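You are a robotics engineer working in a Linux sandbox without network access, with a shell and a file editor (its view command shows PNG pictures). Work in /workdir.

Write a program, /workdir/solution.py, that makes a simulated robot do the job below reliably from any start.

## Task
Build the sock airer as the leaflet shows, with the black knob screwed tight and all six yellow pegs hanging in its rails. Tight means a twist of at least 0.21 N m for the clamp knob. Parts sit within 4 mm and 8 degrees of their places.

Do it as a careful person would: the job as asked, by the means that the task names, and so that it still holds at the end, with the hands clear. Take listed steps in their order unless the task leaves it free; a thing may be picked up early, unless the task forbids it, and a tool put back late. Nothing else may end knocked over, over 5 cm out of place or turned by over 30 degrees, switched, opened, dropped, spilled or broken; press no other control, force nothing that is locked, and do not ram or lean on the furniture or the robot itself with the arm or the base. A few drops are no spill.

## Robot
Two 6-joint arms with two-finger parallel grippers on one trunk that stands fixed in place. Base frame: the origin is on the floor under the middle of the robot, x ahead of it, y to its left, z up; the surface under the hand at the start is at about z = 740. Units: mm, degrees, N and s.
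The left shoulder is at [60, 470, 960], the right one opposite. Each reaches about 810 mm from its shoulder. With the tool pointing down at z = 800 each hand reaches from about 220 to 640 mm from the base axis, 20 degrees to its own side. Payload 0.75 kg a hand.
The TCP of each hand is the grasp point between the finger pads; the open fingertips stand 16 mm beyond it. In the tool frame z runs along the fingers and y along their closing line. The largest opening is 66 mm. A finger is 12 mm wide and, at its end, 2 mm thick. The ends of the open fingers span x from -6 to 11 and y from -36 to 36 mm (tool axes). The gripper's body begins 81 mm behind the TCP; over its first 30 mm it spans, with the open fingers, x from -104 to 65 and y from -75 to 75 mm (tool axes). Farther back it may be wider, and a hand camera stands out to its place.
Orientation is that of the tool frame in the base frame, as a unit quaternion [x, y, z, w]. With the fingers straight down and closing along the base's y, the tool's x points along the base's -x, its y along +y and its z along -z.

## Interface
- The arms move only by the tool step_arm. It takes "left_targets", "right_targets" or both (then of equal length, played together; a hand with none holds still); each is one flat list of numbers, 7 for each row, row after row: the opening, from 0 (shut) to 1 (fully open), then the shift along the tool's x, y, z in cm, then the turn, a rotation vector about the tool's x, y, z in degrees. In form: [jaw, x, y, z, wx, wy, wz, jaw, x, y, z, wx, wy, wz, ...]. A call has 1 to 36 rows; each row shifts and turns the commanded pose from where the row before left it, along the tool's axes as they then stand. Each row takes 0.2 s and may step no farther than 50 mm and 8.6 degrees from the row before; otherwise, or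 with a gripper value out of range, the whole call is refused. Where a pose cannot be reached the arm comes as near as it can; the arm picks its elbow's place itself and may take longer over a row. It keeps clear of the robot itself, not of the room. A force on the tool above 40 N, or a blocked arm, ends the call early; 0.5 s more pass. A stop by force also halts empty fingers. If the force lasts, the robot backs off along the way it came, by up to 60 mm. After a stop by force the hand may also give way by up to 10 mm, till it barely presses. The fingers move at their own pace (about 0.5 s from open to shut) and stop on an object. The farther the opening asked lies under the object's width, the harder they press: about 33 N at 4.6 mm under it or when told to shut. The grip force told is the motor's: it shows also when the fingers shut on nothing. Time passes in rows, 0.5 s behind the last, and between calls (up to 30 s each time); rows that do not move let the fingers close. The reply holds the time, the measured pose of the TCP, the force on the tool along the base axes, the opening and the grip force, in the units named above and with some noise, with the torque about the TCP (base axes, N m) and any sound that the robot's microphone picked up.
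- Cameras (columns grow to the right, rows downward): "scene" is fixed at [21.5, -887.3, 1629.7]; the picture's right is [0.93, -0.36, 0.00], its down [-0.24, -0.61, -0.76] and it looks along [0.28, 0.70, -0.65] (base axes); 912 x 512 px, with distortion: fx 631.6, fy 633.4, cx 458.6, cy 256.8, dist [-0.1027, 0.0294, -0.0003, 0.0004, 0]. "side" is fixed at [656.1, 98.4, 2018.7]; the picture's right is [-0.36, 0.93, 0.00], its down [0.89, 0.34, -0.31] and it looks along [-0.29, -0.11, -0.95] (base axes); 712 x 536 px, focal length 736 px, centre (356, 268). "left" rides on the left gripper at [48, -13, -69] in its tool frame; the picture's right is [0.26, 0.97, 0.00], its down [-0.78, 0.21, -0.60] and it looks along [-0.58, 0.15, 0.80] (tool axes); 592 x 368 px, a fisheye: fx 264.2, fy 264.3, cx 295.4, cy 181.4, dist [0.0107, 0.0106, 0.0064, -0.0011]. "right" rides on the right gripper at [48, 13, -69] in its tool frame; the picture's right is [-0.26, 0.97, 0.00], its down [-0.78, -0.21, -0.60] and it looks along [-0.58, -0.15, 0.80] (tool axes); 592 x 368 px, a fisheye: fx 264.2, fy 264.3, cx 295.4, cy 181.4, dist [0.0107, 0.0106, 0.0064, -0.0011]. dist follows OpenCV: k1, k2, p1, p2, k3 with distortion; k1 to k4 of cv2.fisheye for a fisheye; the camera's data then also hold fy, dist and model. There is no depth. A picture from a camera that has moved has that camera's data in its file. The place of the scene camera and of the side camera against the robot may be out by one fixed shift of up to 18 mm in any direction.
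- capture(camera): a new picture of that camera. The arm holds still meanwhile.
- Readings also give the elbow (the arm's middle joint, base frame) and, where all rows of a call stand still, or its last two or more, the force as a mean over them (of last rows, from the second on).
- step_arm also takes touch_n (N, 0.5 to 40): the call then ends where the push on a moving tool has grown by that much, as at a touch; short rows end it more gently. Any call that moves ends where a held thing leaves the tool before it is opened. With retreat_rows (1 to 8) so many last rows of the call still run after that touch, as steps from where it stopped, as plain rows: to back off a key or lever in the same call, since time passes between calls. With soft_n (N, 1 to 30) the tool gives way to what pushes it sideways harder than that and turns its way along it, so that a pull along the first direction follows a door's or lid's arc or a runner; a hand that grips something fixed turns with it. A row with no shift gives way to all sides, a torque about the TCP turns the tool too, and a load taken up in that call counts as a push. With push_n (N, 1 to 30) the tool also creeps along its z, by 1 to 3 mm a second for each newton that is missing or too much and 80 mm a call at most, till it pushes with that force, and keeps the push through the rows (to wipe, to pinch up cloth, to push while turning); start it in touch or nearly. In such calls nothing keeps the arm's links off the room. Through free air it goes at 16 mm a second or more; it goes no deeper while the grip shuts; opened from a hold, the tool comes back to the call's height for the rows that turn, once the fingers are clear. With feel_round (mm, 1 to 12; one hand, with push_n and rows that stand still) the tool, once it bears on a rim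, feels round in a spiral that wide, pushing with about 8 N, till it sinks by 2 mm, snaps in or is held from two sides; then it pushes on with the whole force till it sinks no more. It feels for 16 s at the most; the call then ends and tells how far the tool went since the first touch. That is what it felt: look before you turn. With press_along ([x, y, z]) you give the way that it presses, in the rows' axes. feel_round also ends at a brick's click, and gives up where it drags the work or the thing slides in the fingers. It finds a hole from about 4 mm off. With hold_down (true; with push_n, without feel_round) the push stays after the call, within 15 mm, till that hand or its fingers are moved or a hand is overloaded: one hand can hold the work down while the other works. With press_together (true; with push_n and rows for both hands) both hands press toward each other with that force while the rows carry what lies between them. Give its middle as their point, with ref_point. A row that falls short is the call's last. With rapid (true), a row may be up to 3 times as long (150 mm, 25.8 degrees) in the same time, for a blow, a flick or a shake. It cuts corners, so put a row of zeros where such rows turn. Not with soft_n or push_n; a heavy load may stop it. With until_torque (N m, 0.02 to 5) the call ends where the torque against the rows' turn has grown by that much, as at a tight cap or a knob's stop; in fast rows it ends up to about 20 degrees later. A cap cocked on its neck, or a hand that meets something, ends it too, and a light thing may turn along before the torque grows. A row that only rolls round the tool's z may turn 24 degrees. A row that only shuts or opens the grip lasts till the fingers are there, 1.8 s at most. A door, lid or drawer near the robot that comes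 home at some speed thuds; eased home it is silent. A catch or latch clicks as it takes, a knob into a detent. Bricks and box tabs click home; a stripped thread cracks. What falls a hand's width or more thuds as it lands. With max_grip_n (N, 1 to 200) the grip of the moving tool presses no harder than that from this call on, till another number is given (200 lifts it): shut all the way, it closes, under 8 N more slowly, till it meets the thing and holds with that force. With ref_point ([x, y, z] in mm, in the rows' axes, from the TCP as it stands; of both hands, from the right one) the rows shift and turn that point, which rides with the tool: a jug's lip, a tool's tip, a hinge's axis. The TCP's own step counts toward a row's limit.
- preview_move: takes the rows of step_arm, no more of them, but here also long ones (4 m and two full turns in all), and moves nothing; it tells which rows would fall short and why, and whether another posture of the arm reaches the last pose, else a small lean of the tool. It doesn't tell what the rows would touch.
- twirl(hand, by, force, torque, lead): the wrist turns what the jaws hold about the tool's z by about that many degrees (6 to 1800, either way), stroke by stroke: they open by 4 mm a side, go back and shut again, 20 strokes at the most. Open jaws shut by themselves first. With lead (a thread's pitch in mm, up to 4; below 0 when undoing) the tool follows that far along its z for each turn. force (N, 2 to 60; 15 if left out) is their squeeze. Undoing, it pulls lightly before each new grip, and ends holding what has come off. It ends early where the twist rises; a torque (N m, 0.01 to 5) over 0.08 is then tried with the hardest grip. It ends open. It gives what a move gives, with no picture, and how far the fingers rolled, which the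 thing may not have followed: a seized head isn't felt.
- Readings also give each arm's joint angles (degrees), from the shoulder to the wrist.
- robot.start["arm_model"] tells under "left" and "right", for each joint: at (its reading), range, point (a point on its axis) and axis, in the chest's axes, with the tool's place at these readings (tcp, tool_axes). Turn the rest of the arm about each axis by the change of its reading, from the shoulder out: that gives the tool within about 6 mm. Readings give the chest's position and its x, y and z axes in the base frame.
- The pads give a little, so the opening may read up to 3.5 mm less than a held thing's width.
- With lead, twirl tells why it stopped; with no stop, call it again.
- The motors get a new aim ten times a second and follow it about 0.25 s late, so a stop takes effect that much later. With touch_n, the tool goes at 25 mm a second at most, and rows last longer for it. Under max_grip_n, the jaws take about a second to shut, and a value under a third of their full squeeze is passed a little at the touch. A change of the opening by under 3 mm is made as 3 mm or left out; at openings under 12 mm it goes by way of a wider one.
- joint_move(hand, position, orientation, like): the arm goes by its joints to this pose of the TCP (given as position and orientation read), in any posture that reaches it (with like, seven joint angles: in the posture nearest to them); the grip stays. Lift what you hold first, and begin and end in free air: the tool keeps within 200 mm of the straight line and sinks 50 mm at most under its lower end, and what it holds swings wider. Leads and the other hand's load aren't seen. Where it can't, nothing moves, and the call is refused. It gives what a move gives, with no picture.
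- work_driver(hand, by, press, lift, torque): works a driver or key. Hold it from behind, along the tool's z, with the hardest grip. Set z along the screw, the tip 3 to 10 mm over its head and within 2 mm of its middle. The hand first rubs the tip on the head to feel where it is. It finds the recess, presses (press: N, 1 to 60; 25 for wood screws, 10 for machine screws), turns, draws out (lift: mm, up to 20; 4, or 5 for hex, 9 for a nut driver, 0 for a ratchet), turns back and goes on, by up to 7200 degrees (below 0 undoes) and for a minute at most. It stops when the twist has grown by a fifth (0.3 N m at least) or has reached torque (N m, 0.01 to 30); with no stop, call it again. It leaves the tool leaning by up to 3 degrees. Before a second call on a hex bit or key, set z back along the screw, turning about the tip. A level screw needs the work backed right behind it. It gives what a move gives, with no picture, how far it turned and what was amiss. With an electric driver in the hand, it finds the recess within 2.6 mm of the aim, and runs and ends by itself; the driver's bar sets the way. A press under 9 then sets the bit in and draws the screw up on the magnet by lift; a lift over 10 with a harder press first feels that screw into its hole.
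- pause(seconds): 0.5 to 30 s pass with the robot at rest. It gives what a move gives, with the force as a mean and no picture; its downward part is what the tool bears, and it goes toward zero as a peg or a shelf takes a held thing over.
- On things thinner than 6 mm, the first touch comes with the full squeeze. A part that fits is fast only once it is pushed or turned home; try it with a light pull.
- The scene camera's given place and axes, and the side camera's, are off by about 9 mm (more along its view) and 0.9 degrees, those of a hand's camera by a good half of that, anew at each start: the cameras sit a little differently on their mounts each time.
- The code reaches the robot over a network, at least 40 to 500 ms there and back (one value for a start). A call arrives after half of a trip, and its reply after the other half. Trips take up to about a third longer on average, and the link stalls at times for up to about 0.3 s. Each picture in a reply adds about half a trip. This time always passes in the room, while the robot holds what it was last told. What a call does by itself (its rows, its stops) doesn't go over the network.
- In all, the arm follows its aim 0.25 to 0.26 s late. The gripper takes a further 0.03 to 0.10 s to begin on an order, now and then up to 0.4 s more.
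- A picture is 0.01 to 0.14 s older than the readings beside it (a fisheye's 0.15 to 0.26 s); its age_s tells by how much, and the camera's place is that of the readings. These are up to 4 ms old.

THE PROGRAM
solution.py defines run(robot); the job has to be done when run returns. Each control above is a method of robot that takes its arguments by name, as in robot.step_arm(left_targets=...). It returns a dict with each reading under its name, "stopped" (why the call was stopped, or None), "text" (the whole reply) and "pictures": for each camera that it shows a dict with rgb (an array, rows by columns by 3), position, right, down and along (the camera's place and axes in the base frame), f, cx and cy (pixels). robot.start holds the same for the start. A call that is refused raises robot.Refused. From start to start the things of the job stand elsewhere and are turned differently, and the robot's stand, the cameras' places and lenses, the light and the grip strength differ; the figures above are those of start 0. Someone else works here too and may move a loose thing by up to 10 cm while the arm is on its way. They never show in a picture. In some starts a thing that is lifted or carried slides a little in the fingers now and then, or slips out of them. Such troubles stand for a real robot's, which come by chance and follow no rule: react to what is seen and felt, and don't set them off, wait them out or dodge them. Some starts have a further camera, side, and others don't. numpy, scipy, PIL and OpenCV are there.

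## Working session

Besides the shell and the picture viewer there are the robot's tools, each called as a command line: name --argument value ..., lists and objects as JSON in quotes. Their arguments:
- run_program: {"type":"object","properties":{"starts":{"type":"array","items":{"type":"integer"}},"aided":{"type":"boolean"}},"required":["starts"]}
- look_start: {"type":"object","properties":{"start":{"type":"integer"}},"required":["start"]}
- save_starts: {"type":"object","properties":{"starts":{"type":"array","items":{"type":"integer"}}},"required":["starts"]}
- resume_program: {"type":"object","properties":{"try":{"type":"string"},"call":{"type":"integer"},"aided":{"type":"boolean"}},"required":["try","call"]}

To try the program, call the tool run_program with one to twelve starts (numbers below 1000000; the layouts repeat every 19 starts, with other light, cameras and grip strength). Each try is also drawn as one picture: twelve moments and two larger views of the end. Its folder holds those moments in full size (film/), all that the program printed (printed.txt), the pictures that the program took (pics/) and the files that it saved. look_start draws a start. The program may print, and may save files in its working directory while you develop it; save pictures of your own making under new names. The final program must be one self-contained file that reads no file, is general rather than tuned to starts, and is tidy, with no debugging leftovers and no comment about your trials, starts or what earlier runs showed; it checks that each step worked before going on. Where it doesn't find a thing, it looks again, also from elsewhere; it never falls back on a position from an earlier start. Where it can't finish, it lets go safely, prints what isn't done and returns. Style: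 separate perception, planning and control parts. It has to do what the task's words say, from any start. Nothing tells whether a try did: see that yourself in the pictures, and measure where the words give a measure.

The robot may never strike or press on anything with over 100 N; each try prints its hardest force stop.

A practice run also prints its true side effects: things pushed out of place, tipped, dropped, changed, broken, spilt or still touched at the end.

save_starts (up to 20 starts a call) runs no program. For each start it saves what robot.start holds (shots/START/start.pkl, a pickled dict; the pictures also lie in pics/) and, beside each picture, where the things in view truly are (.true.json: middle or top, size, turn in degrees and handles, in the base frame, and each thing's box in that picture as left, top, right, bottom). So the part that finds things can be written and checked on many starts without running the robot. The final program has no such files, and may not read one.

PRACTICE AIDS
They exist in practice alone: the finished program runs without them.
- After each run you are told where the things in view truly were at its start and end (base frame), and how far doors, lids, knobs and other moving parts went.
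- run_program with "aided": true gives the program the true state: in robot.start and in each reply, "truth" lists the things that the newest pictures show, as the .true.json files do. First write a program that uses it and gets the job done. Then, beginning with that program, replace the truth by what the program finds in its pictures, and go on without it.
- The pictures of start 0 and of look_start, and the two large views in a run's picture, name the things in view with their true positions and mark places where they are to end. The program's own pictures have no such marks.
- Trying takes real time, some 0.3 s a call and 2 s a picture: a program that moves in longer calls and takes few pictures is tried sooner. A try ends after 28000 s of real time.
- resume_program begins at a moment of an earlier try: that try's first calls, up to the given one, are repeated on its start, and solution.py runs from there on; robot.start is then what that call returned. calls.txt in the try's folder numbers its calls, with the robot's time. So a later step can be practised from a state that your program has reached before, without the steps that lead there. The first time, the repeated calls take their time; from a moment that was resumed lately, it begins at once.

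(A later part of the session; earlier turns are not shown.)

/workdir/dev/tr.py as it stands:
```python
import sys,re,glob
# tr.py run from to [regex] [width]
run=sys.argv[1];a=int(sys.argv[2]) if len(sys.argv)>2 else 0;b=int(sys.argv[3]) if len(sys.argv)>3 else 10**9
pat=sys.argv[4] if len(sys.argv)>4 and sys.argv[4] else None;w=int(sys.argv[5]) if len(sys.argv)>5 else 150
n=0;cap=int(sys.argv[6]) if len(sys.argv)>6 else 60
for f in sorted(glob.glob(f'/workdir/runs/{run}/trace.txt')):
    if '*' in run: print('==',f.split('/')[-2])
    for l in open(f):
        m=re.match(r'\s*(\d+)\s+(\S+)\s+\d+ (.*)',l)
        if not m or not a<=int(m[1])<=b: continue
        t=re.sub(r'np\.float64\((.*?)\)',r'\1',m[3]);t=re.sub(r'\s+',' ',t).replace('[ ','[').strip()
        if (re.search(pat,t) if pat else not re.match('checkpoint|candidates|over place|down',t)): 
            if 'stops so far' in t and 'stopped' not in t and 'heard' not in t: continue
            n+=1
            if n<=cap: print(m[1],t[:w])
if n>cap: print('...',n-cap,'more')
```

```bash
cd /workdir; export OMP_NUM_THREADS=1; cat dev/t6.py dev/sim.py; ls runs | grep 007_ | tr '\n' ' '; python dev/tr.py 024_start8 0 99999 'TROUBLE|RETHINK|relay for|site|SEATED|KNOB|says' 100 40
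```

```text
exec(open('/workdir/dev/lib.py').read())
from multiprocessing import Pool
LOG=[]
def TRACE(*a,**k): LOG.append(a)
def one(run):
    t0=time.time();models,views,truth=survey_views(run)
    calibrate(views);t1=time.time();LOG.clear()
    things=find_things(views,KIT+FURNISHINGS,[]);t2=time.time()
    settle_all(views,things,[])
    g=Ground(views,things)
    print(run[9:],round(t1-t0),round(t2-t1),round(time.time()-t2),*compare(things,truth),[p[:2].round() for p in g.strangers()])
    if len(things)<16: print([l for l in LOG if l[1] in('peg','knob')])
    pickle.dump((models,things,g),open(run+'/world.pkl','wb'))
with Pool(2) as p: p.map(one,sorted(sum((glob.glob(a) for a in sys.argv[1:]),[])))
exec(open('/workdir/dev/layouts.py').read().split("if __name__")[0])
from multiprocessing import Pool
OUT=[]
def TRACE(*a,**k): OUT.append(' '.join('%.1f'%x if isinstance(x,float) else str(x) for x in a))
def fake_world(n):
    tr=layout_truth(n);things=truth_things(tr)
    for t in tr:
        if t['tilt']>20: things.append(Thing('peg',shift(*t['centre'][:2])@turn('z',t['yaw'])@resting_poses('peg')[1]))
    if not any(t.kind=='post block' for t in things): p=[t for t in things if t.kind=='post'][0];things.append(Thing('post block',p.pose@shift(z=-6)))
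    if not any(t.kind=='cover' for t in things): b=[t for t in things if t.kind=='peg block'][0];things.append(Thing('cover',shift(b.pose[0,3]+55,b.pose[1,3]-220,740)))
    c=[t for t in things if t.kind=='cover'][0].pose[:2,3];dx,dy=c-[410,-415]
    g=Ground.__new__(Ground);g.step=6.;g.origin=TABLE_BOUNDS[0];x,y=np.meshgrid(np.arange(180,780,6.),np.arange(-600,600,6.),indexing='ij')
    g.table=(x>255+dx)&(y<350+dy);g.heights=np.zeros(x.shape)
    g.heights[(x>584+dx)&(y>-150+dy)&(y<270+dy)]=20
    g.heights[(abs(x-490-dx)<45)&(abs(y+510-dy)<45)]=270;g.heights[(abs(x-380-dx)<20)&(abs(y+510-dy)<20)]=110;g.heights[(y<-570+dy)]=100;g.heights[(x>580+dx)&(y<-490+dy)]=280
    g.wall=255+dx+520;g.lean_leaflets();return World(things,g),(dx,dy)
class Sim(Job):
    def __init__(s,w):
        s.models={h:ArmModel(h) for h in SIDES};s.world=w;s.seatings={};s.relays=collections.Counter();s.log=[]
    def info(s,m,pose):
        T=pose@m.grasp.pose;q=s.models[m.side].joints(T);return '%s%.0f/%.0f'%(m.side[0],angle_between(T[:3,2],-Z),q[2])
    def relay(s,m): s.log.append('~'+m.thing.kind[:4]);m.thing.pose=m.goal
    def slide(s,m): s.log.append('slide'+s.info(m,m.goal));m.thing.pose=m.goal
    def seat(s,m): s.log.append(m.thing.kind[:4].upper()+s.info(m,m.goal.pose(ENTRY[m.thing.kind])));s.world.add(m.thing,m.goal)
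REAL={0:1007,1:39,13:123456,**{k:k for k in (2,3,4,5,6,7,8,9,11)}}
def one(n):
    OUT.clear();w,d=fake_world(n)
    if n in REAL:
        g=pickle.load(open(f'/workdir/runs/007_start{REAL[n]}/world.pkl','rb'))[2];lab,c=ndimage.label(g.heights)
        for k in range(1,c+1):
            if (lab==k).sum()<70 and np.argwhere(lab==k)[:,1].mean()*6-600>-400: g.heights[lab==k]=0
        solid=g.heights[...,None]>np.arange(60)*6;g.free=(ndimage.distance_transform_edt(~solid,6)-3).astype(np.float32);w.ground=g
    j=Sim(w);t0=time.time();err=''
    try:
        for _ in range(36):
            if not w.open_places(): break
            j.place_base() if not w.tower else j.add_part(KIT[w.open_places()[0]])
        else: err='LOOP'
    except Trouble as e: err=str(e)
    open(f'/workdir/view/sim{n}.txt','w').write('\n'.join(OUT))
    return f'{n} {np.round(d,-1)} site {w.site[:2,3]} {heading(w.site[:3,0]):.0f} {time.time()-t0:.0f}s {err} '+' '.join(j.log)
if __name__=='__main__':
    with Pool(2) as p:
        for r in p.imap(one,[int(a) for a in sys.argv[1:]] or range(19)): print(r,flush=True)
007_start1007 007_start11 007_start123456 007_start2 007_start3 007_start39 007_start4 007_start5 007_start6 007_start7 007_start8 007_start9 37 site [509.83 30.48] [372. 84.] 75.00
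37 relay for knob 6 [357.77 26.2 ] 9.13 left [504. 354.]
54 relay for disc 5 [351.52 107.79] 10.13 left [594. 336.]
92 relay for peg 9 [379.99 199.89] 8.71 left [432. 354.]
106 relay for peg 11 [350.44 -75.25] 14.40 left [558. 120.]
120 relay for peg 11 [475.74 -167.18] 20.01 right [486. 102.]
124 RETHINK the peg lies differently
124 relay for peg 11 [477.95 -167.82] 21.08 right [342. 192.]
140 relay for peg 11 [455.26 -265.12] 19.84 right [486. 102.]
143 RETHINK the peg lies differently
143 relay for peg 11 [458.72 -264.59] 21.87 right [432. -24.]
146 RETHINK the peg lies differently
146 relay for peg 11 [455.51 -263.9 ] 21.91 right [432. -24.]
161 relay for post 1 [566.67 -252.23] 11.07 right [342. -24.]
172 TROUBLE the airer is not where it was [' ~~~~~~~~~~~~~~^^^^^^^^^^^^^^^^^^', ' watch_tower(arm, world
224 TROUBLE the airer is not where it was [' ~~~~~~~~~~~~~~^^^^^^^^^^^^^^^^^^', ' watch_tower(arm, world
276 TROUBLE the airer is not where it was [' ~~~~~~~~~~~~~~^^^^^^^^^^^^^^^^^^', ' watch_tower(arm, world
284 TROUBLE the post is not where it was [' ~~~~~~~~^^^^^^^^^^^^^^^^^^^', ' look_at(arm, world, thing)',
320 relay for post 1 [481.01 -135.04] 22.06 right [378. -474.]
333 says step_arm ['stops so far: 1, the hardest at 42 N', 'stopped in row 4 (right hand): the force on 
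334 TROUBLE stopped in row 4 (right hand): the force on the tool passed its limit at 42 N (the readings 
379 relay for post 1 [341.92 -372.76] 18.20 right [378. -24.]
386 says step_arm ['stops so far: 2, the hardest at 42 N', 'stopped in row 1 (right hand): the force on 
389 TROUBLE the fingers missed the post [' ~~~~^^^^^^^^^^^^^^^^^^^^^^^^^^^^^^^^^^^^^^^^^', ' grip(arm, w
425 relay for post 1 [340.75 -372.4 ] 15.55 right [342. -24.]
450 SEATED post 3.33 0.55 [v050]
450 relay for hub 2 [567.1 -170.33] 16.96 right [342. -42.]
491 SEATED hub 0.69 0.81 [v061]
514 SEATED white rail 1.68 0.81 [v069]
536 SEATED red rail -0.43 0.86 [v077]
558 SEATED disc -0.63 0.68 [v085]
574 SEATED knob 7.50 0.55 [v091]
612 says step_arm ['stops so far: 2, the hardest at 42 N', 'stopped in row 8 (left hand): the torque gre
621 KNOB 0.38 0.71 0.57
624 RETHINK the peg lies differently
627 RETHINK the peg lies differently
678 SEATED peg 7.54 0.57 [v115]
678 RETHINK the peg is stuck above its seat
699 SEATED peg 0.67 0.75 [v122]
703 RETHINK the peg lies differently
... 25 more
```

```bash
cd /workdir; ls; wc -l src/*.py dev/*.py
```

```text
__pycache__
all.py
dev
mont.py
pics
runs
shots
solution.py
src
start0
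view
   170 src/a_geometry.py
   294 src/b_models.py
   258 src/c_vision.py
   265 src/d_finding.py
   138 src/d_watching.py
   167 src/e_planning.py
    52 src/e_world.py
   228 src/f_grasps.py
   167 src/g_control.py
   143 src/h_skills.py
   229 src/i_seating.py
   268 src/j_job.py
    21 dev/build.py
    56 dev/bundle0.py
     6 dev/ed.py
    11 dev/ex10.py
    22 dev/ex12.py
    13 dev/ex13.py
    26 dev/ex14.py
    28 dev/ex15.py
    35 dev/ex16.py
    36 dev/ex17.py
    19 dev/ex18.py
    42 dev/ex19.py
    38 dev/ex2.py
    19 dev/ex20.py
    42 dev/ex3.py
    11 dev/ex4.py
    32 dev/ex6.py
    38 dev/ex8.py
    43 dev/ex9.py
    17 dev/exA.py
    10 dev/exB.py
    17 dev/exC.py
    18 dev/exD.py
    60 dev/exlib.py
    25 dev/fing0.py
    66 dev/fing1.py
    85 dev/fing2.py
    54 dev/fit0.py
    42 dev/kin0.py
    21 dev/layouts.py
    88 dev/lib.py
     6 dev/logs.py
    66 dev/rec.py
     4 dev/show.py
    44 dev/sim.py
    43 dev/survey_pick.py
    10 dev/t1.py
    14 dev/t10.py
     7 dev/t11.py
    17 dev/t12.py
    18 dev/t13.py
    14 dev/t14.py
    11 dev/t15.py
    13 dev/t16.py
    10 dev/t17.py
    14 dev/t18.py
    13 dev/t2.py
    14 dev/t20.py
    10 dev/t21.py
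    11 dev/t22.py
     7 dev/t23.py
    28 dev/t24.py
     7 dev/t25.py
    14 dev/t3.py
    17 dev/t4.py
    14 dev/t5.py
    14 dev/t6.py
    11 dev/t7.py
    12 dev/t8.py
    10 dev/t9.py
    11 dev/taps.py
    16 dev/tr.py
   123 dev/vis0.py
  4043 total
```

```bash
cd /workdir; cat src/a_geometry.py src/b_models.py src/c_vision.py
```

```text
"""Builds the sock airer with two arms, guided by the two hand cameras.

Parts of this file: geometry and kinematics, models of the things, perception, planning,
control, and the job itself. Lengths are in mm, angles in degrees, poses are 4 x 4 matrices.
"""
import collections
import copy
import functools
import heapq
import itertools

import cv2
import numpy as np
from scipy import ndimage
from scipy.optimize import linear_sum_assignment
from scipy.spatial.transform import Rotation

# ======================================================================================
# Geometry and kinematics
# ======================================================================================

X, Y, Z = np.eye(3)
TABLE_Z = 740.0
SIDES = ("left", "right")


def shift(x=0.0, y=0.0, z=0.0):
    """Pure translation; the arguments may be arrays."""
    x, y, z = np.broadcast_arrays(x, y, z)
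    pose = np.tile(np.eye(4), x.shape + (1, 1))
    pose[..., :3, 3] = np.stack([x, y, z], -1)
    return pose


def turn(axis, degrees):
    """Pure rotation about "x", "y" or "z"; the angle may be an array."""
    angle = np.radians(degrees)
    i, j = {"x": (1, 2), "y": (2, 0), "z": (0, 1)}[axis]
    pose = np.tile(np.eye(4), np.shape(angle) + (1, 1))
    pose[..., i, i] = pose[..., j, j] = np.cos(angle)
    pose[..., j, i] = np.sin(angle)
    pose[..., i, j] = -np.sin(angle)
    return pose


def pose_of(rotation, position):
    pose = np.eye(4)
    pose[:3, :3], pose[:3, 3] = rotation, position
    return pose


def inverse(pose):
    result = np.zeros_like(pose)
    result[..., :3, :3] = np.swapaxes(pose[..., :3, :3], -1, -2)
    result[..., :3, 3:] = -result[..., :3, :3] @ pose[..., :3, 3:]
    result[..., 3, 3] = 1.0
    return result


def carry(pose, points):
    """Points (n x 3) as seen from outside the frame or frames `pose`."""
    return points @ np.swapaxes(pose[..., :3, :3], -1, -2) + pose[..., None, :3, 3]


def from_twist(twist):
    """Pose from a shift and a rotation vector."""
    return pose_of(Rotation.from_rotvec(twist[3:], degrees=True).as_matrix(), twist[:3])


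def to_twist(pose):
    rotation = Rotation.from_matrix(pose[..., :3, :3]).as_rotvec(degrees=True)
    return np.concatenate([pose[..., :3, 3], rotation], -1)


def adjoint(pose):
    """Matrix that turns a twist in the frame `pose` into the same twist in the outer frame."""
    rotation = pose[:3, :3]
    lever = np.radians(np.cross(pose[:3, 3], rotation.T).T)
    return np.block([[rotation, lever], [np.zeros((3, 3)), rotation]])


def length(vectors):
    return np.linalg.norm(vectors, axis=-1)


def unit(vectors):
    return vectors / (length(vectors)[..., None] + 1e-12)


def angle_between(a, b):
    return np.degrees(np.arccos(np.clip((unit(a) * unit(b)).sum(-1), -1, 1)))


def gap(a, b):
    """Distance and angle between two poses."""
    twist = to_twist(inverse(a) @ b)
    return length(twist[..., :3]), length(twist[..., 3:])


POINTING_DOWN = turn("y", 180)
SHOULDERS = {"left": np.array([60.0, 470.0, 960.0]), "right": np.array([60.0, -470.0, 960.0])}
MIRROR = np.array([-1, 1, 1, -1, 1, -1])
UPPER_ARM = (59.55, 300.0)
FOREARM = 300.0
WRIST_TO_TCP = 199.7
JOINT_LOW = np.array([-150.0, -70.0, 24.0, -120.0, 18.0, -168.0])
JOINT_HIGH = np.array([150.0, 66.0, 150.0, 120.0, 110.0, 168.0])


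def link_frames(shoulder, joints):
    """Frames of the elbow, the wrist and the tool for joint angles (... x 6)."""
    q = np.moveaxis(np.asarray(joints, float), -1, 0)
    elbow = (shift(*shoulder) @ turn("z", q[0]) @ turn("y", q[1])
             @ shift(UPPER_ARM[0], 0, UPPER_ARM[1]) @ turn("y", q[2] - 90))
    wrist = elbow @ shift(FOREARM) @ turn("x", q[3]) @ turn("y", q[4])
    return elbow, wrist, wrist @ turn("x", q[5]) @ shift(WRIST_TO_TCP) @ turn("y", 90)


def solve_joints(shoulder, tool):
    """Joint angles for tool poses, elbow up and wrist bent down; NaN where out of reach."""
    wrist = tool[..., :3, 3] - WRIST_TO_TCP * tool[..., :3, 2] - shoulder
    reach, upper = length(wrist), np.hypot(*UPPER_ARM)
    crook = np.degrees(np.arctan2(*UPPER_ARM))
    with np.errstate(invalid="ignore"):
        at_shoulder = np.arccos((upper ** 2 + reach ** 2 - FOREARM ** 2) / (2 * upper * reach))
        at_elbow = np.arccos((upper ** 2 + FOREARM ** 2 - reach ** 2) / (2 * upper * FOREARM))
    waist = np.degrees(np.arctan2(wrist[..., 1], wrist[..., 0]))
    lean = np.degrees(np.arctan2(length(wrist[..., :2]), wrist[..., 2]) - at_shoulder) - crook
    bend = 180 - np.degrees(at_elbow) + crook
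    m = turn("y", 90 - lean - bend) @ turn("z", -waist) @ tool @ turn("y", -90)
    hand = np.degrees([np.arctan2(m[..., 1, 0], -m[..., 2, 0]),
                       np.arccos(np.clip(m[..., 0, 0], -1, 1)),
                       np.arctan2(m[..., 0, 1], m[..., 0, 2])])
    return np.stack([waist, lean, bend, *hand], -1)


def joint_margin(joints):
    """Degrees to the nearest end of the working range; negative outside of it."""
    margin = np.minimum(joints - JOINT_LOW, JOINT_HIGH - joints).min(-1)
    return np.nan_to_num(margin, nan=-99.0)


class ArmModel:
    """Where an arm's tool and camera truly are for given joint readings.

    `errors` holds the joints' offsets (6), the shift of the shoulder (3) and the shift and
    turn of the camera on its mount (6).
    """

    def __init__(self, side):
        self.side = side
        self.errors = np.zeros(15)
        s = 1.0 if side == "left" else -1.0
        axes = np.array([[0.256 * s, 0.967, 0], [-0.776, 0.205 * s, -0.596], [-0.576, 0.153 * s, 0.803]])
        self.nominal_mount = pose_of(Rotation.from_matrix(axes.T).as_matrix(), [47.9, -12.7 * s, -69.0])

    def frames(self, joints):
        return link_frames(SHOULDERS[self.side] + self.errors[6:9], joints + self.errors[:6])

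    def tool(self, joints):
        return self.frames(joints)[2]

    def mount(self):
        return self.nominal_mount @ from_twist(self.errors[9:])

    def camera(self, joints):
        return self.tool(joints) @ self.mount()

    def joints(self, tool):
        return solve_joints(SHOULDERS[self.side] + self.errors[6:9], tool) - self.errors[:6]


# ======================================================================================
# Models of the things
# ======================================================================================

class Shape:
    """A thing's solids (boxes and upright drums) and sample points along its edges.

    Each edge sample has a direction and the normals of the two faces that meet there.
    """

    def __init__(self, colour, step=4.0):
        self.colour, self.step = colour, step
        self.solids = []
        self.edges = np.zeros((0, 4, 3))
        self.hollow = np.zeros(0, bool)

    def _add(self, points, direction, first, second, hollow=False):
        samples = np.stack(np.broadcast_arrays(points, direction, first, second), 1)
        self.edges = np.concatenate([self.edges, samples])
        self.hollow = np.concatenate([self.hollow, np.full(len(samples), hollow)])

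    def line(self, a, b, first, second, hollow=False, step=None):
        a, b = np.array(a, float), np.array(b, float)
        count = max(2, round(length(b - a) / (step or self.step)))
        along = (np.arange(count)[:, None] + 1) / (count + 1)
        self._add(a + (b - a) * along, unit(b - a), first, second, hollow)

    def rim(self, centre, hx, hy, facing, hollow=False, corner=0.0):
        """A level rectangle on a face that looks up (facing 1) or down (-1)."""
        out, step = (-1, 2.0) if hollow else (1, None)
        for s in (1, -1):
            for along, across in (((hx - corner) * X, s * hy * Y), ((hy - corner) * Y, s * hx * X)):
                self.line(centre + across - along, centre + across + along,
                          facing * Z, out * unit(across), hollow, step)

    def ring(self, radius, z, facing, hollow=False):
        angles = np.linspace(0, 2 * np.pi, max(16, round(6.3 * radius / self.step)), endpoint=False)
        out = np.stack([np.cos(angles), np.sin(angles), 0 * angles], 1)
        self._add(out * radius + z * Z, np.cross(Z, out), facing * Z, -out if hollow else out, hollow)

    def uprights(self, hx, hy, z0, z1, x=0.0):
        for sx, sy in itertools.product((1, -1), repeat=2):
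            self.line([x + sx * hx, sy * hy, z0], [x + sx * hx, sy * hy, z1], sx * X, sy * Y)

    def solid(self, hx, hy, z0, z1, x=0.0, is_round=False):
        self.solids.append((np.array([x, 0, (z0 + z1) / 2]), np.array([hx, hy, (z1 - z0) / 2]), is_round))

    def box(self, hx, hy, z0, z1, x=0.0, corner=0.0):
        self.solid(hx, hy, z0, z1, x)
        self.rim(np.array([x, 0, z1]), hx, hy, 1, corner=corner)
        self.rim(np.array([x, 0, z0]), hx, hy, -1, corner=corner)
        if corner < 4:
            self.uprights(hx - 0.2 * corner, hy - 0.2 * corner, z0, z1, x)

    def drum(self, radius, z0, z1):
        self.solid(radius, radius, z0, z1, is_round=True)
        self.ring(radius, z1, 1)
        self.ring(radius, z0, -1)

    def slot(self, x, y, hx, hy, z0, z1):
        """A rectangular hole through the thing."""
        self.rim(np.array([x, y, z1]), hx, hy, 1, hollow=True)
        self.rim(np.array([x, y, z0]), hx, hy, -1, hollow=True)

    def corners(self):
        signs = np.array(list(itertools.product((-1, 1), repeat=3)))
        return np.concatenate([centre + half * signs for centre, half, _ in self.solids])

    def middle(self):
        return (self.corners.min(0) + self.corners.max(0)) / 2

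    def radius(self):
        return length(self.corners - self.middle).max()

    def distance(self, points):
        """Signed distance of points, given in the shape's frame, from its surface."""
        nearest = np.full(points.shape[:-1], np.inf)
        for centre, half, is_round in self.solids:
            beyond = np.abs(points - centre) - half
            if is_round:
                beyond[..., 0], beyond[..., 1] = length((points - centre)[..., :2]) - half[0], -np.inf
            nearest = np.minimum(nearest, length(np.maximum(beyond, 0)) + np.minimum(beyond.max(-1), 0))
        return nearest

    def cloud(self, step, low, high):
        """Points of a regular grid whose distance from the surface lies between two bounds."""
        reach = np.floor((self.corners.max(0) - self.middle + max(high, 0)) / step)
        grid = np.stack(np.meshgrid(*(np.arange(-n, n + 1) * step for n in reach)), -1).reshape(-1, 3) + self.middle
        distance = self.distance(grid)
        return grid[(distance >= low) & (distance <= high)]

    def outline_from(self, eye):
        """Edge samples, with the sides of the drums as they appear from `eye`."""
        sides = Shape(self.colour, self.step / 2)
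        for centre, half, is_round in self.solids:
            distance = length(eye[:2] - centre[:2])
            if is_round and half[2] > 8 and distance > 1.5 * half[0]:
                towards = unit((eye - centre) * [1, 1, 0])
                cosine = half[0] / distance
                for s in (1, -1):
                    out = cosine * towards + s * np.sqrt(1 - cosine ** 2) * np.cross(Z, towards)
                    foot = centre + out * half[0]
                    sides.line(foot - Z * half[2], foot + Z * half[2], towards, -towards)
        return np.concatenate([self.edges, sides.edges]), np.concatenate([self.hollow, sides.hollow])


BASE_RADIUS, PLATE_TOP, SOCKET_TOP, POST_SEAT = 70.0, 14.0, 50.0, 16.0
POST_SHOULDER, SPIGOT_TOP, STUD_TOP = 150.0, 180.0, 202.0
HUB_HEIGHT, RAIL_HEIGHT, DISC_HEIGHT, KNOB_HEIGHT, PEG_STEM = 12.0, 18.0, 10.0, 22.0, 50.0
PEG_HOLES = {"white rail": (-112.3, -62.2, 62.2, 112.3), "red rail": (-85.2, 85.2)}


def rail_shape(name, colour, half_length, bridge):
    rail = Shape(colour)
    arm = (half_length - 13.2) / 2
    for s in (1, -1):
        rail.box(arm, 12.45, 0, RAIL_HEIGHT, x=s * (13.2 + arm))
        for z, facing in zip(bridge, (-Z, Z)):
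            rail.line([-13, s * 12.45, z], [13, s * 12.45, z], facing, s * Y)
    rail.solid(13.2, 12.45, *bridge)
    rail.slot(0, 0, 6.2, 6.2, *bridge)
    for x in PEG_HOLES[name]:
        rail.slot(x, 0, 6.4, 5.4, 0, RAIL_HEIGHT)
    return rail


def make_shapes():
    base = Shape("plain", 5.0)
    base.drum(BASE_RADIUS - 0.5, 1.9, PLATE_TOP)
    base.solid(16, 16, PLATE_TOP, SOCKET_TOP)
    base.rim(SOCKET_TOP * Z, 16, 16, 1, corner=2)
    base.rim(SOCKET_TOP * Z, 9.2, 9.2, 1, hollow=True)
    base.uprights(15.7, 15.7, 16, SOCKET_TOP - 2)

    post = Shape("plain", 3.0)
    post.box(8.9, 8.9, 0, POST_SHOULDER + 0.3)
    post.solid(5.9, 5.9, POST_SHOULDER, SPIGOT_TOP)
    post.uprights(5.9, 5.9, POST_SHOULDER, SPIGOT_TOP - 2)
    post.rim((SPIGOT_TOP - 1.7) * Z, 5.9, 5.9, 1)
    post.solid(4, 4, SPIGOT_TOP, STUD_TOP, is_round=True)
    post.ring(3.8, STUD_TOP, 1)

    hub = Shape("blue")
    hub.box(27, 27, 0, HUB_HEIGHT, corner=6)
    hub.slot(0, 0, 6.15, 6.15, 0, HUB_HEIGHT)

    disc = Shape("blue", 3.0)
    disc.drum(24.7, 0, DISC_HEIGHT)
    disc.ring(4.7, DISC_HEIGHT, 1, hollow=True)
    disc.ring(4.7, 0, -1, hollow=True)

    knob = Shape("black", 2.5)
    knob.drum(15.2, 0, KNOB_HEIGHT)

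    peg = Shape("yellow", 2.5)
    peg.solid(5.9, 4.95, 0, PEG_STEM)
    peg.uprights(5.9, 4.95, 0, PEG_STEM)
    peg.rim(0 * Z, 5.9, 4.95, -1)
    peg.box(9.95, 9, PEG_STEM, 64.3, corner=2)

    post_block = Shape("wood", 5.0)
    post_block.box(35, 35, 0, 40, corner=2)

    peg_block = Shape("wood", 6.0)
    peg_block.box(72, 48, 0, 36, corner=2)
    for x, y in itertools.product((-52, 0, 52), (-28, 28)):
        peg_block.rim(np.array([x, y, 36]), 6.5, 6.5, 1, hollow=True)

    cover = Shape("clear")
    cover.drum(27.5, 0, 106)

    return {"base": base, "post": post, "hub": hub, "disc": disc, "knob": knob, "peg": peg,
            "white rail": rail_shape("white rail", "plain", 127.2, (0, 9)),
            "red rail": rail_shape("red rail", "red", 100.0, (9, RAIL_HEIGHT)),
            "post block": post_block, "peg block": peg_block, "cover": cover}


SHAPES = make_shapes()
ON_SIDE, ON_END, UPSIDE_DOWN = turn("x", 90), turn("y", 90), turn("x", 180)
WAYS_TO_REST = {
    "post": [np.eye(4), ON_SIDE],
    "hub": [np.eye(4), ON_SIDE],
    "white rail": [np.eye(4), ON_SIDE, UPSIDE_DOWN],
    "red rail": [np.eye(4), ON_SIDE, UPSIDE_DOWN],
    "disc": [np.eye(4), ON_SIDE],
    "knob": [np.eye(4), ON_SIDE],
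    "peg": [np.eye(4), turn("x", 85.4), turn("y", 85.4), UPSIDE_DOWN],
}
TURN_SYMMETRY = {"base": 4, "post": 4, "hub": 4, "post block": 4, "disc": 24, "knob": 24, "cover": 24}


def resting_poses(kind):
    """The ways a thing can rest on the table, with its middle over the origin."""
    shape, poses = SHAPES[kind], []
    for attitude in WAYS_TO_REST.get(kind, [np.eye(4)]):
        x, y, _ = carry(attitude, shape.middle[None])[0]
        lowest = carry(attitude, shape.edges[:, 0])[:, 2].min() - (1.9 if kind == "base" else 0)
        poses.append(shift(-x, -y, TABLE_Z - lowest) @ attitude)
< truncated lines 374-437 >
...se of a part of the airer in the frame of the part that takes it."""
    return inverse(AIRER[HOLDERS[index]].pose) @ AIRER[index].pose


def finger_section(z, opening, inner, outer):
    """Corners of a cut through the finger on the tool's +y side."""
    back = 16 - z
    return [[x, opening / 2 + y, z] for x in (-1.5 - 0.352 * back, 9 + 0.2 * back) for y in (inner, outer)]


def finger_hulls(opening):
    """Convex pieces that together cover both fingers, in the tool frame."""
    blade = finger_section(16, opening, 0, 2) + finger_section(-35, opening, 4.8, 24)
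    root = finger_section(-35, opening, 4, 38) + finger_section(-67, opening, 7, 38)
    return [np.array(piece) * [1, s, 1] for piece in (blade, root) for s in (1, -1)]


def finger_outline(opening, eye):
    """Points and directions of the fingers' edges that stand out as seen from `eye`."""
    edges = Shape("black", 2.0)
    for s in (1, -1):
        tip, knuckle = (np.array(finger_section(z, opening, 0.095 * (16 - z), 2 + 0.433 * (16 - z))) * [1, s, 1]
                        for z in (12, -18))
        edges.line(tip[3], knuckle[3], Z, Z)
        if opening > 25 and opening / 2 - s * eye[1] > 12:
            edges.line(tip[0], tip[0] + 1.55 * (knuckle[0] - tip[0]), Z, Z)
            edges.line([-1, s * opening / 2, 16], [7, s * opening / 2, 16], Z, Z, step=1.3)
    return edges.edges[:, 0], edges.edges[:, 1]


# ======================================================================================
# Perception: pictures, and fitting the things' edges to them
# ======================================================================================

class View:
    """One picture of a hand camera, with the joint readings and the opening at that moment."""

    def __init__(self, picture, model, joints, opening):
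        self.image = picture["rgb"].astype(np.float32)
        self.focal = np.array([picture["f"], picture["fy"]])
        self.centre = np.array([picture["cx"], picture["cy"]])
        self.lens = np.array(picture["dist"])
        self.model, self.joints, self.opening = model, joints, opening
        self.place()
        self.mask_fingers()

    def place(self, correction=(0, 0, 0, 0, 0, 0)):
        """Puts the camera where the arm's model has it, apart from a small correction."""
        self.camera = self.model.camera(self.joints) @ from_twist(np.array(correction, float))
        self.tool = self.camera @ inverse(self.model.mount())

    def mask_fingers(self):
        """Marks the pixels that show the fingers or lie outside the lens's circle."""
        rim = np.ones(self.image.shape[:2], np.uint8)
        cv2.circle(rim, tuple(int(c) for c in self.centre), 287, 0, -1)
        rim[:4] = rim[-4:] = rim[:, :4] = rim[:, -4:] = 1
        self.hidden = (rim > 0) | self.covered_by(carry(self.tool, hull) for hull in finger_hulls(self.opening))

    def covered_by(self, hulls):
        """The pixels in or next to the outlines of convex sets of points."""
        mask = np.zeros(self.image.shape[:2], np.uint8)
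        steps = np.linspace(0, 1, 8, endpoint=False)[:, None]
        for hull in hulls:
            points = carry(inverse(self.camera), hull)
            if points[:, 2].max() > 2:
                points[:, 2] = np.maximum(points[:, 2], 2)
                flat = (points[:, :2] / points[:, 2:]).astype(np.float32)
                corners = unit(points[cv2.convexHull(flat, returnPoints=False)[:, 0]])
                border = corners[:, None] * (1 - steps) + np.roll(corners, -1, 0)[:, None] * steps
                cv2.fillPoly(mask, [np.round(self.pixels(border.reshape(-1, 3))).astype(np.int32)], 1)
        return cv2.dilate(mask, np.ones((7, 7), np.uint8)) > 0

    def _stretch(self, angle):
        k, square = self.lens.astype(angle.dtype), angle * angle
        return 1 + square * (k[0] + square * (k[1] + square * (k[2] + square * k[3])))

    def pixels(self, points):
        """Pixels of points given in the camera's frame."""
        radius = np.hypot(points[..., 0], points[..., 1]) + 1e-6
        angle = np.arctan2(radius, points[..., 2])
        return points[..., :2] * (angle * self._stretch(angle) / radius)[..., None] * self.focal + self.centre

    def project(self, points):
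        return self.pixels(carry(inverse(self.camera), points))

    def rays(self, pixels):
        """Directions, in the camera's frame, that belong to pixels."""
        flat = (pixels - self.centre) / self.focal
        angle = radius = length(flat) + 1e-9
        for _ in range(6):
            angle = radius / self._stretch(angle)
        return np.concatenate([flat * (np.sin(angle) / radius)[..., None], np.cos(angle)[..., None]], -1)

    def cells(self, pixels):
        """Row and column indices of pixels; those outside fall on the hidden border."""
        height, width = self.hidden.shape
        cells = np.clip(pixels + 0.5, 0, [width - 1, height - 1]).astype(int)
        return cells[..., 1], cells[..., 0]

    def contrast_across(self, pixels, normals, reach):
        """Colour contrast along short lines across an edge: offsets, and one row for each line."""
        offsets = np.arange(-reach - 1, reach + 1.01, 0.5)
        lines = pixels[:, None] + normals[:, None] * offsets[:, None]
        colours = 0
        for side in (-1, 0, 1):
            at = (lines + side * normals[:, None, ::-1] * [1, -1]).astype(np.float32)
            colours += cv2.remap(self.image, at, None, cv2.INTER_CUBIC, borderMode=cv2.BORDER_REPLICATE) / 3
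        change = length(colours[:, 4:] - colours[:, :-4])
        return offsets[2:-2], change / (colours[:, 2:-2].mean(-1) + 40) * 160


def blocked(eye, points, thing, margin):
    """Which of the points the thing, grown by `margin`, hides from `eye`."""
    eye, points = carry(inverse(thing.pose), eye[None])[0], carry(inverse(thing.pose), points)
    way = points - eye + 1e-9
    hit = np.zeros(len(points), bool)
    for centre, half, is_round in thing.shape.solids:
        ends = (centre - eye + np.array([[[-1]], [[1]]]) * (half + margin)) / way
        enter, leave = ends.min(0).max(1), ends.max(0).min(1)
        if is_round:
            a, b = (way[:, :2] ** 2).sum(1), way[:, :2] @ (eye - centre)[:2]
            root = np.sqrt(np.maximum(b * b - a * (length((eye - centre)[:2]) ** 2 - (half[0] + margin) ** 2), 0))
            enter, leave = np.maximum(enter, (-b - root) / a), np.minimum(leave, (-b + root) / a)
        hit |= (enter < leave) & (enter < 1) & (leave > 0)
    return hit


class EdgeSamples:
    """Points on model edges as one view should show them, and where it does show edges."""

    def __init__(self, view, frame, points, directions, spacing):
        self.view, self.points = view, points
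        local = carry(frame, points)
        self.pixels = view.pixels(local)
        tangents = (view.pixels(carry(frame, points + 0.1 * directions)) - self.pixels) / 0.1
        self.normals = unit(tangents)[:, ::-1] * [-1, 1]
        self.worth = np.minimum(length(tangents) * spacing / 3, 1)
        self.weights = self.worth

    @classmethod
    def of(cls, view, thing, others):
        """The edges of the thing that neither it, the fingers nor the other things hide."""
        eye = view.camera[:3, 3]
        own_eye = carry(inverse(thing.pose), eye[None])[0]
        edges, hollow = thing.shape.outline_from(own_eye)
        sight = own_eye - edges[:, 0]
        facing = (unit(sight)[:, None] * edges[:, 2:]).sum(-1)
        thin = (facing.min(1) > 0) & (facing.min(1) < length(sight) / 900)
        keep = np.where(hollow, facing[:, 0] > 0.15, (facing.max(1) > 0.05) & ~thin)
        edges = edges[keep]
        world = carry(thing.pose, edges[:, 0])
        keep = ~view.hidden[view.cells(view.project(world))] & ~blocked(eye, world, thing, -0.6)
        for other in others:
            if other is not thing and keep.any() and may_overlap(eye, thing, other):
                keep &= ~blocked(eye, world + unit(eye - world) * 3, other, 0.8)
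        return cls(view, inverse(view.camera) @ thing.pose, edges[keep, 0], edges[keep, 1], thing.shape.step)

    def match(self, spread, share=0.0):
        """Takes for each sample the best edge within some `spread` pixels that has a share of the top contrast."""
        offsets, contrast = self.view.contrast_across(self.pixels, self.normals, max(3, round(2.5 * spread)))
        inner = contrast[:, 1:-1]
        peaks = (inner >= contrast[:, :-2]) & (inner > contrast[:, 2:]) & (inner > np.maximum(9, share * inner.max(1, keepdims=True)))
        merit = peaks * np.sqrt(inner) * np.exp(-offsets[1:-1] ** 2 / (2 * spread ** 2))
        best, rows = merit.argmax(1) + 1, np.arange(len(merit))
        a, b, c = (contrast[rows, best + k] for k in (-1, 0, 1))
        self.offsets = offsets[best] + 0.25 * (a - c) / np.minimum(a - 2 * b + c, -1e-6)
        self.found = self.pixels + self.normals * self.offsets[:, None]
        self.weights = self.worth * (merit.max(1) > 0) * np.minimum(b / 35, 1)
        return self

    def linearise(self, frame):
        """Misfits in pixels, and their slopes for a twist of the points in their own frame."""
        local = carry(frame, self.points)
        pixels = self.view.pixels(local)
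        moved = self.view.pixels(local + 0.01 * frame[:3, :3].T[:, None])
        slopes = ((moved - pixels) * self.normals).sum(-1).T / 0.01
        return pixels, np.hstack([slopes, np.radians(np.cross(self.points, slopes))])

    def equations(self, frame, spread):
        """Robust normal equations for a twist of the points in their own frame."""
        pixels, slopes = self.linearise(frame)
        misfit = ((pixels - self.found) * self.normals).sum(1)
        weighted = slopes * (self.weights / (1 + (2 * misfit / spread) ** 2) / spread ** 2)[:, None]
        return weighted.T @ slopes, weighted.T @ misfit

    def support(self):
        """How much of the outline the picture bears out, and how much it could."""
        borne_out = np.sqrt(self.weights * self.worth) * np.exp(-self.offsets ** 2 / 0.9)
        return np.array([borne_out.sum(), self.worth.sum()])


def may_overlap(eye, a, b):
    """Whether two things can overlap in a picture taken from `eye`."""
    sights = [thing.middle() - eye for thing in (a, b)]
    sizes = [min(1, thing.shape.radius / length(sight)) for thing, sight in zip((a, b), sights)]
    return angle_between(*sights) < np.degrees(np.arcsin(sizes).sum())


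def freedom(thing, frame, spreads):
    """The thing's own twists that stand for one standard deviation along each axis of `frame`."""
    return adjoint(inverse(thing.pose) @ frame) * np.asarray(spreads, float)


def lying_freedom(thing, mm, degrees):
    """Freedom of a thing that rests on the table."""
    return freedom(thing, shift(*thing.middle()), [mm, mm, 0, 0, 0, degrees])


ARM_SPREADS = np.array([1.5, 1.5, 1.5, 3, 3, 3, 8, 8, 10, 3, 3, 6, 0.4, 0.4, 0.4])
VIEW_SPREADS = np.array([0.6, 0.6, 0.6, 0.12, 0.12, 0.12])
STILL = np.zeros(6)


def error_slopes(pose_now, model):
    """Twists of `pose_now()` for one standard deviation of each of the arm's errors."""
    errors, before, slopes = model.errors, inverse(pose_now()), []
    for nudge in 0.01 * np.diag(ARM_SPREADS):
        model.errors = errors + nudge
        slopes.append(before @ pose_now())
    model.errors = errors
    return to_twist(np.array(slopes)).T / 0.01


def adjust(views, loose, schedule, joined=None, screens=(), view_spreads=VIEW_SPREADS, calibrate=False):
    """Moves things, and the cameras a little, till the things' edges lie on those in the pictures.

    `loose` maps things to their own freedom, `joined` some of them to one that they share, and
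    `screens` only hide. `schedule` gives the search widths in pixels. With `calibrate` the arms' errors
    are fitted too, helped by the fingers' outline. Returns the support for each thing.
    """
    models = list(dict.fromkeys(view.model for view in views)) if calibrate else []
    joined, columns, size = joined or {}, {}, 0
    for item in [*views, *loose, *models, "shared"]:
        width = 15 if item in models else 6
        columns[item], size = np.arange(size, size + width), size + width
    x = np.zeros(size)
    for model in models:
        x[columns[model]] = model.errors / ARM_SPREADS
    first_poses = {thing: thing.pose for thing in loose}
    things = list(loose)

    def settle():
        for model in models:
            model.errors = x[columns[model]] * ARM_SPREADS
        for view in views if view_spreads.any() else ():
            view.place(x[columns[view]] * view_spreads)
        for thing, twists in loose.items():
            together = from_twist(joined[thing] @ x[columns["shared"]]) if thing in joined else np.eye(4)
            thing.pose = first_poses[thing] @ together @ from_twist(twists @ x[columns[thing]])

    def add(samples, frame, spread, *blocks):
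        matrix, vector = samples.equations(frame, spread)
        index = np.concatenate([columns[item] for item, _ in blocks])
        slopes = np.hstack([slope for _, slope in blocks])
        normal[np.ix_(index, index)] += slopes.T @ matrix @ slopes
        gradient[index] += slopes.T @ vector

    settle()
    for spread in schedule:
        seen = {(view, thing): EdgeSamples.of(view, thing, [*things, *screens]) for view in views for thing in things}
        seen = {key: samples.match(spread) for key, samples in seen.items() if len(samples.points) > 3}
        fingers, arm_slopes = {}, {}
        for view in views if calibrate else ():
            view.mask_fingers()
            mount = view.model.mount()
            outline = finger_outline(view.opening, mount[:3, 3])
            fingers[view] = EdgeSamples(view, inverse(mount), *outline, 2.0).match(2 * spread - 1, share=0.7)
            arm_slopes[view] = error_slopes(lambda v=view: v.model.camera(v.joints), view.model)
        for _ in range(2):
            normal, gradient = np.eye(size), x.copy()
            for (view, thing), samples in seen.items():
                frame = inverse(view.camera) @ thing.pose
                from_camera = -adjoint(inverse(frame))
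                blocks = [(view, from_camera * view_spreads), (thing, loose[thing])]
                blocks += [("shared", joined[thing])] if thing in joined else []
                blocks += [(view.model, from_camera @ arm_slopes[view])] if calibrate else []
                add(samples, frame, spread, *blocks)
            for view, samples in fingers.items():
                mount = view.model.mount()
                add(samples, inverse(mount), 2 * spread - 1, (view.model, -adjoint(mount) @ np.diag(ARM_SPREADS)[9:]))
            x -= np.linalg.solve(normal, gradient)
            settle()
    support = {thing: np.array([0.0, 3.0]) for thing in things}
    for (_, thing), samples in seen.items():
        support[thing] += samples.support()
    return {thing: found / possible for thing, (found, possible) in support.items()}
```

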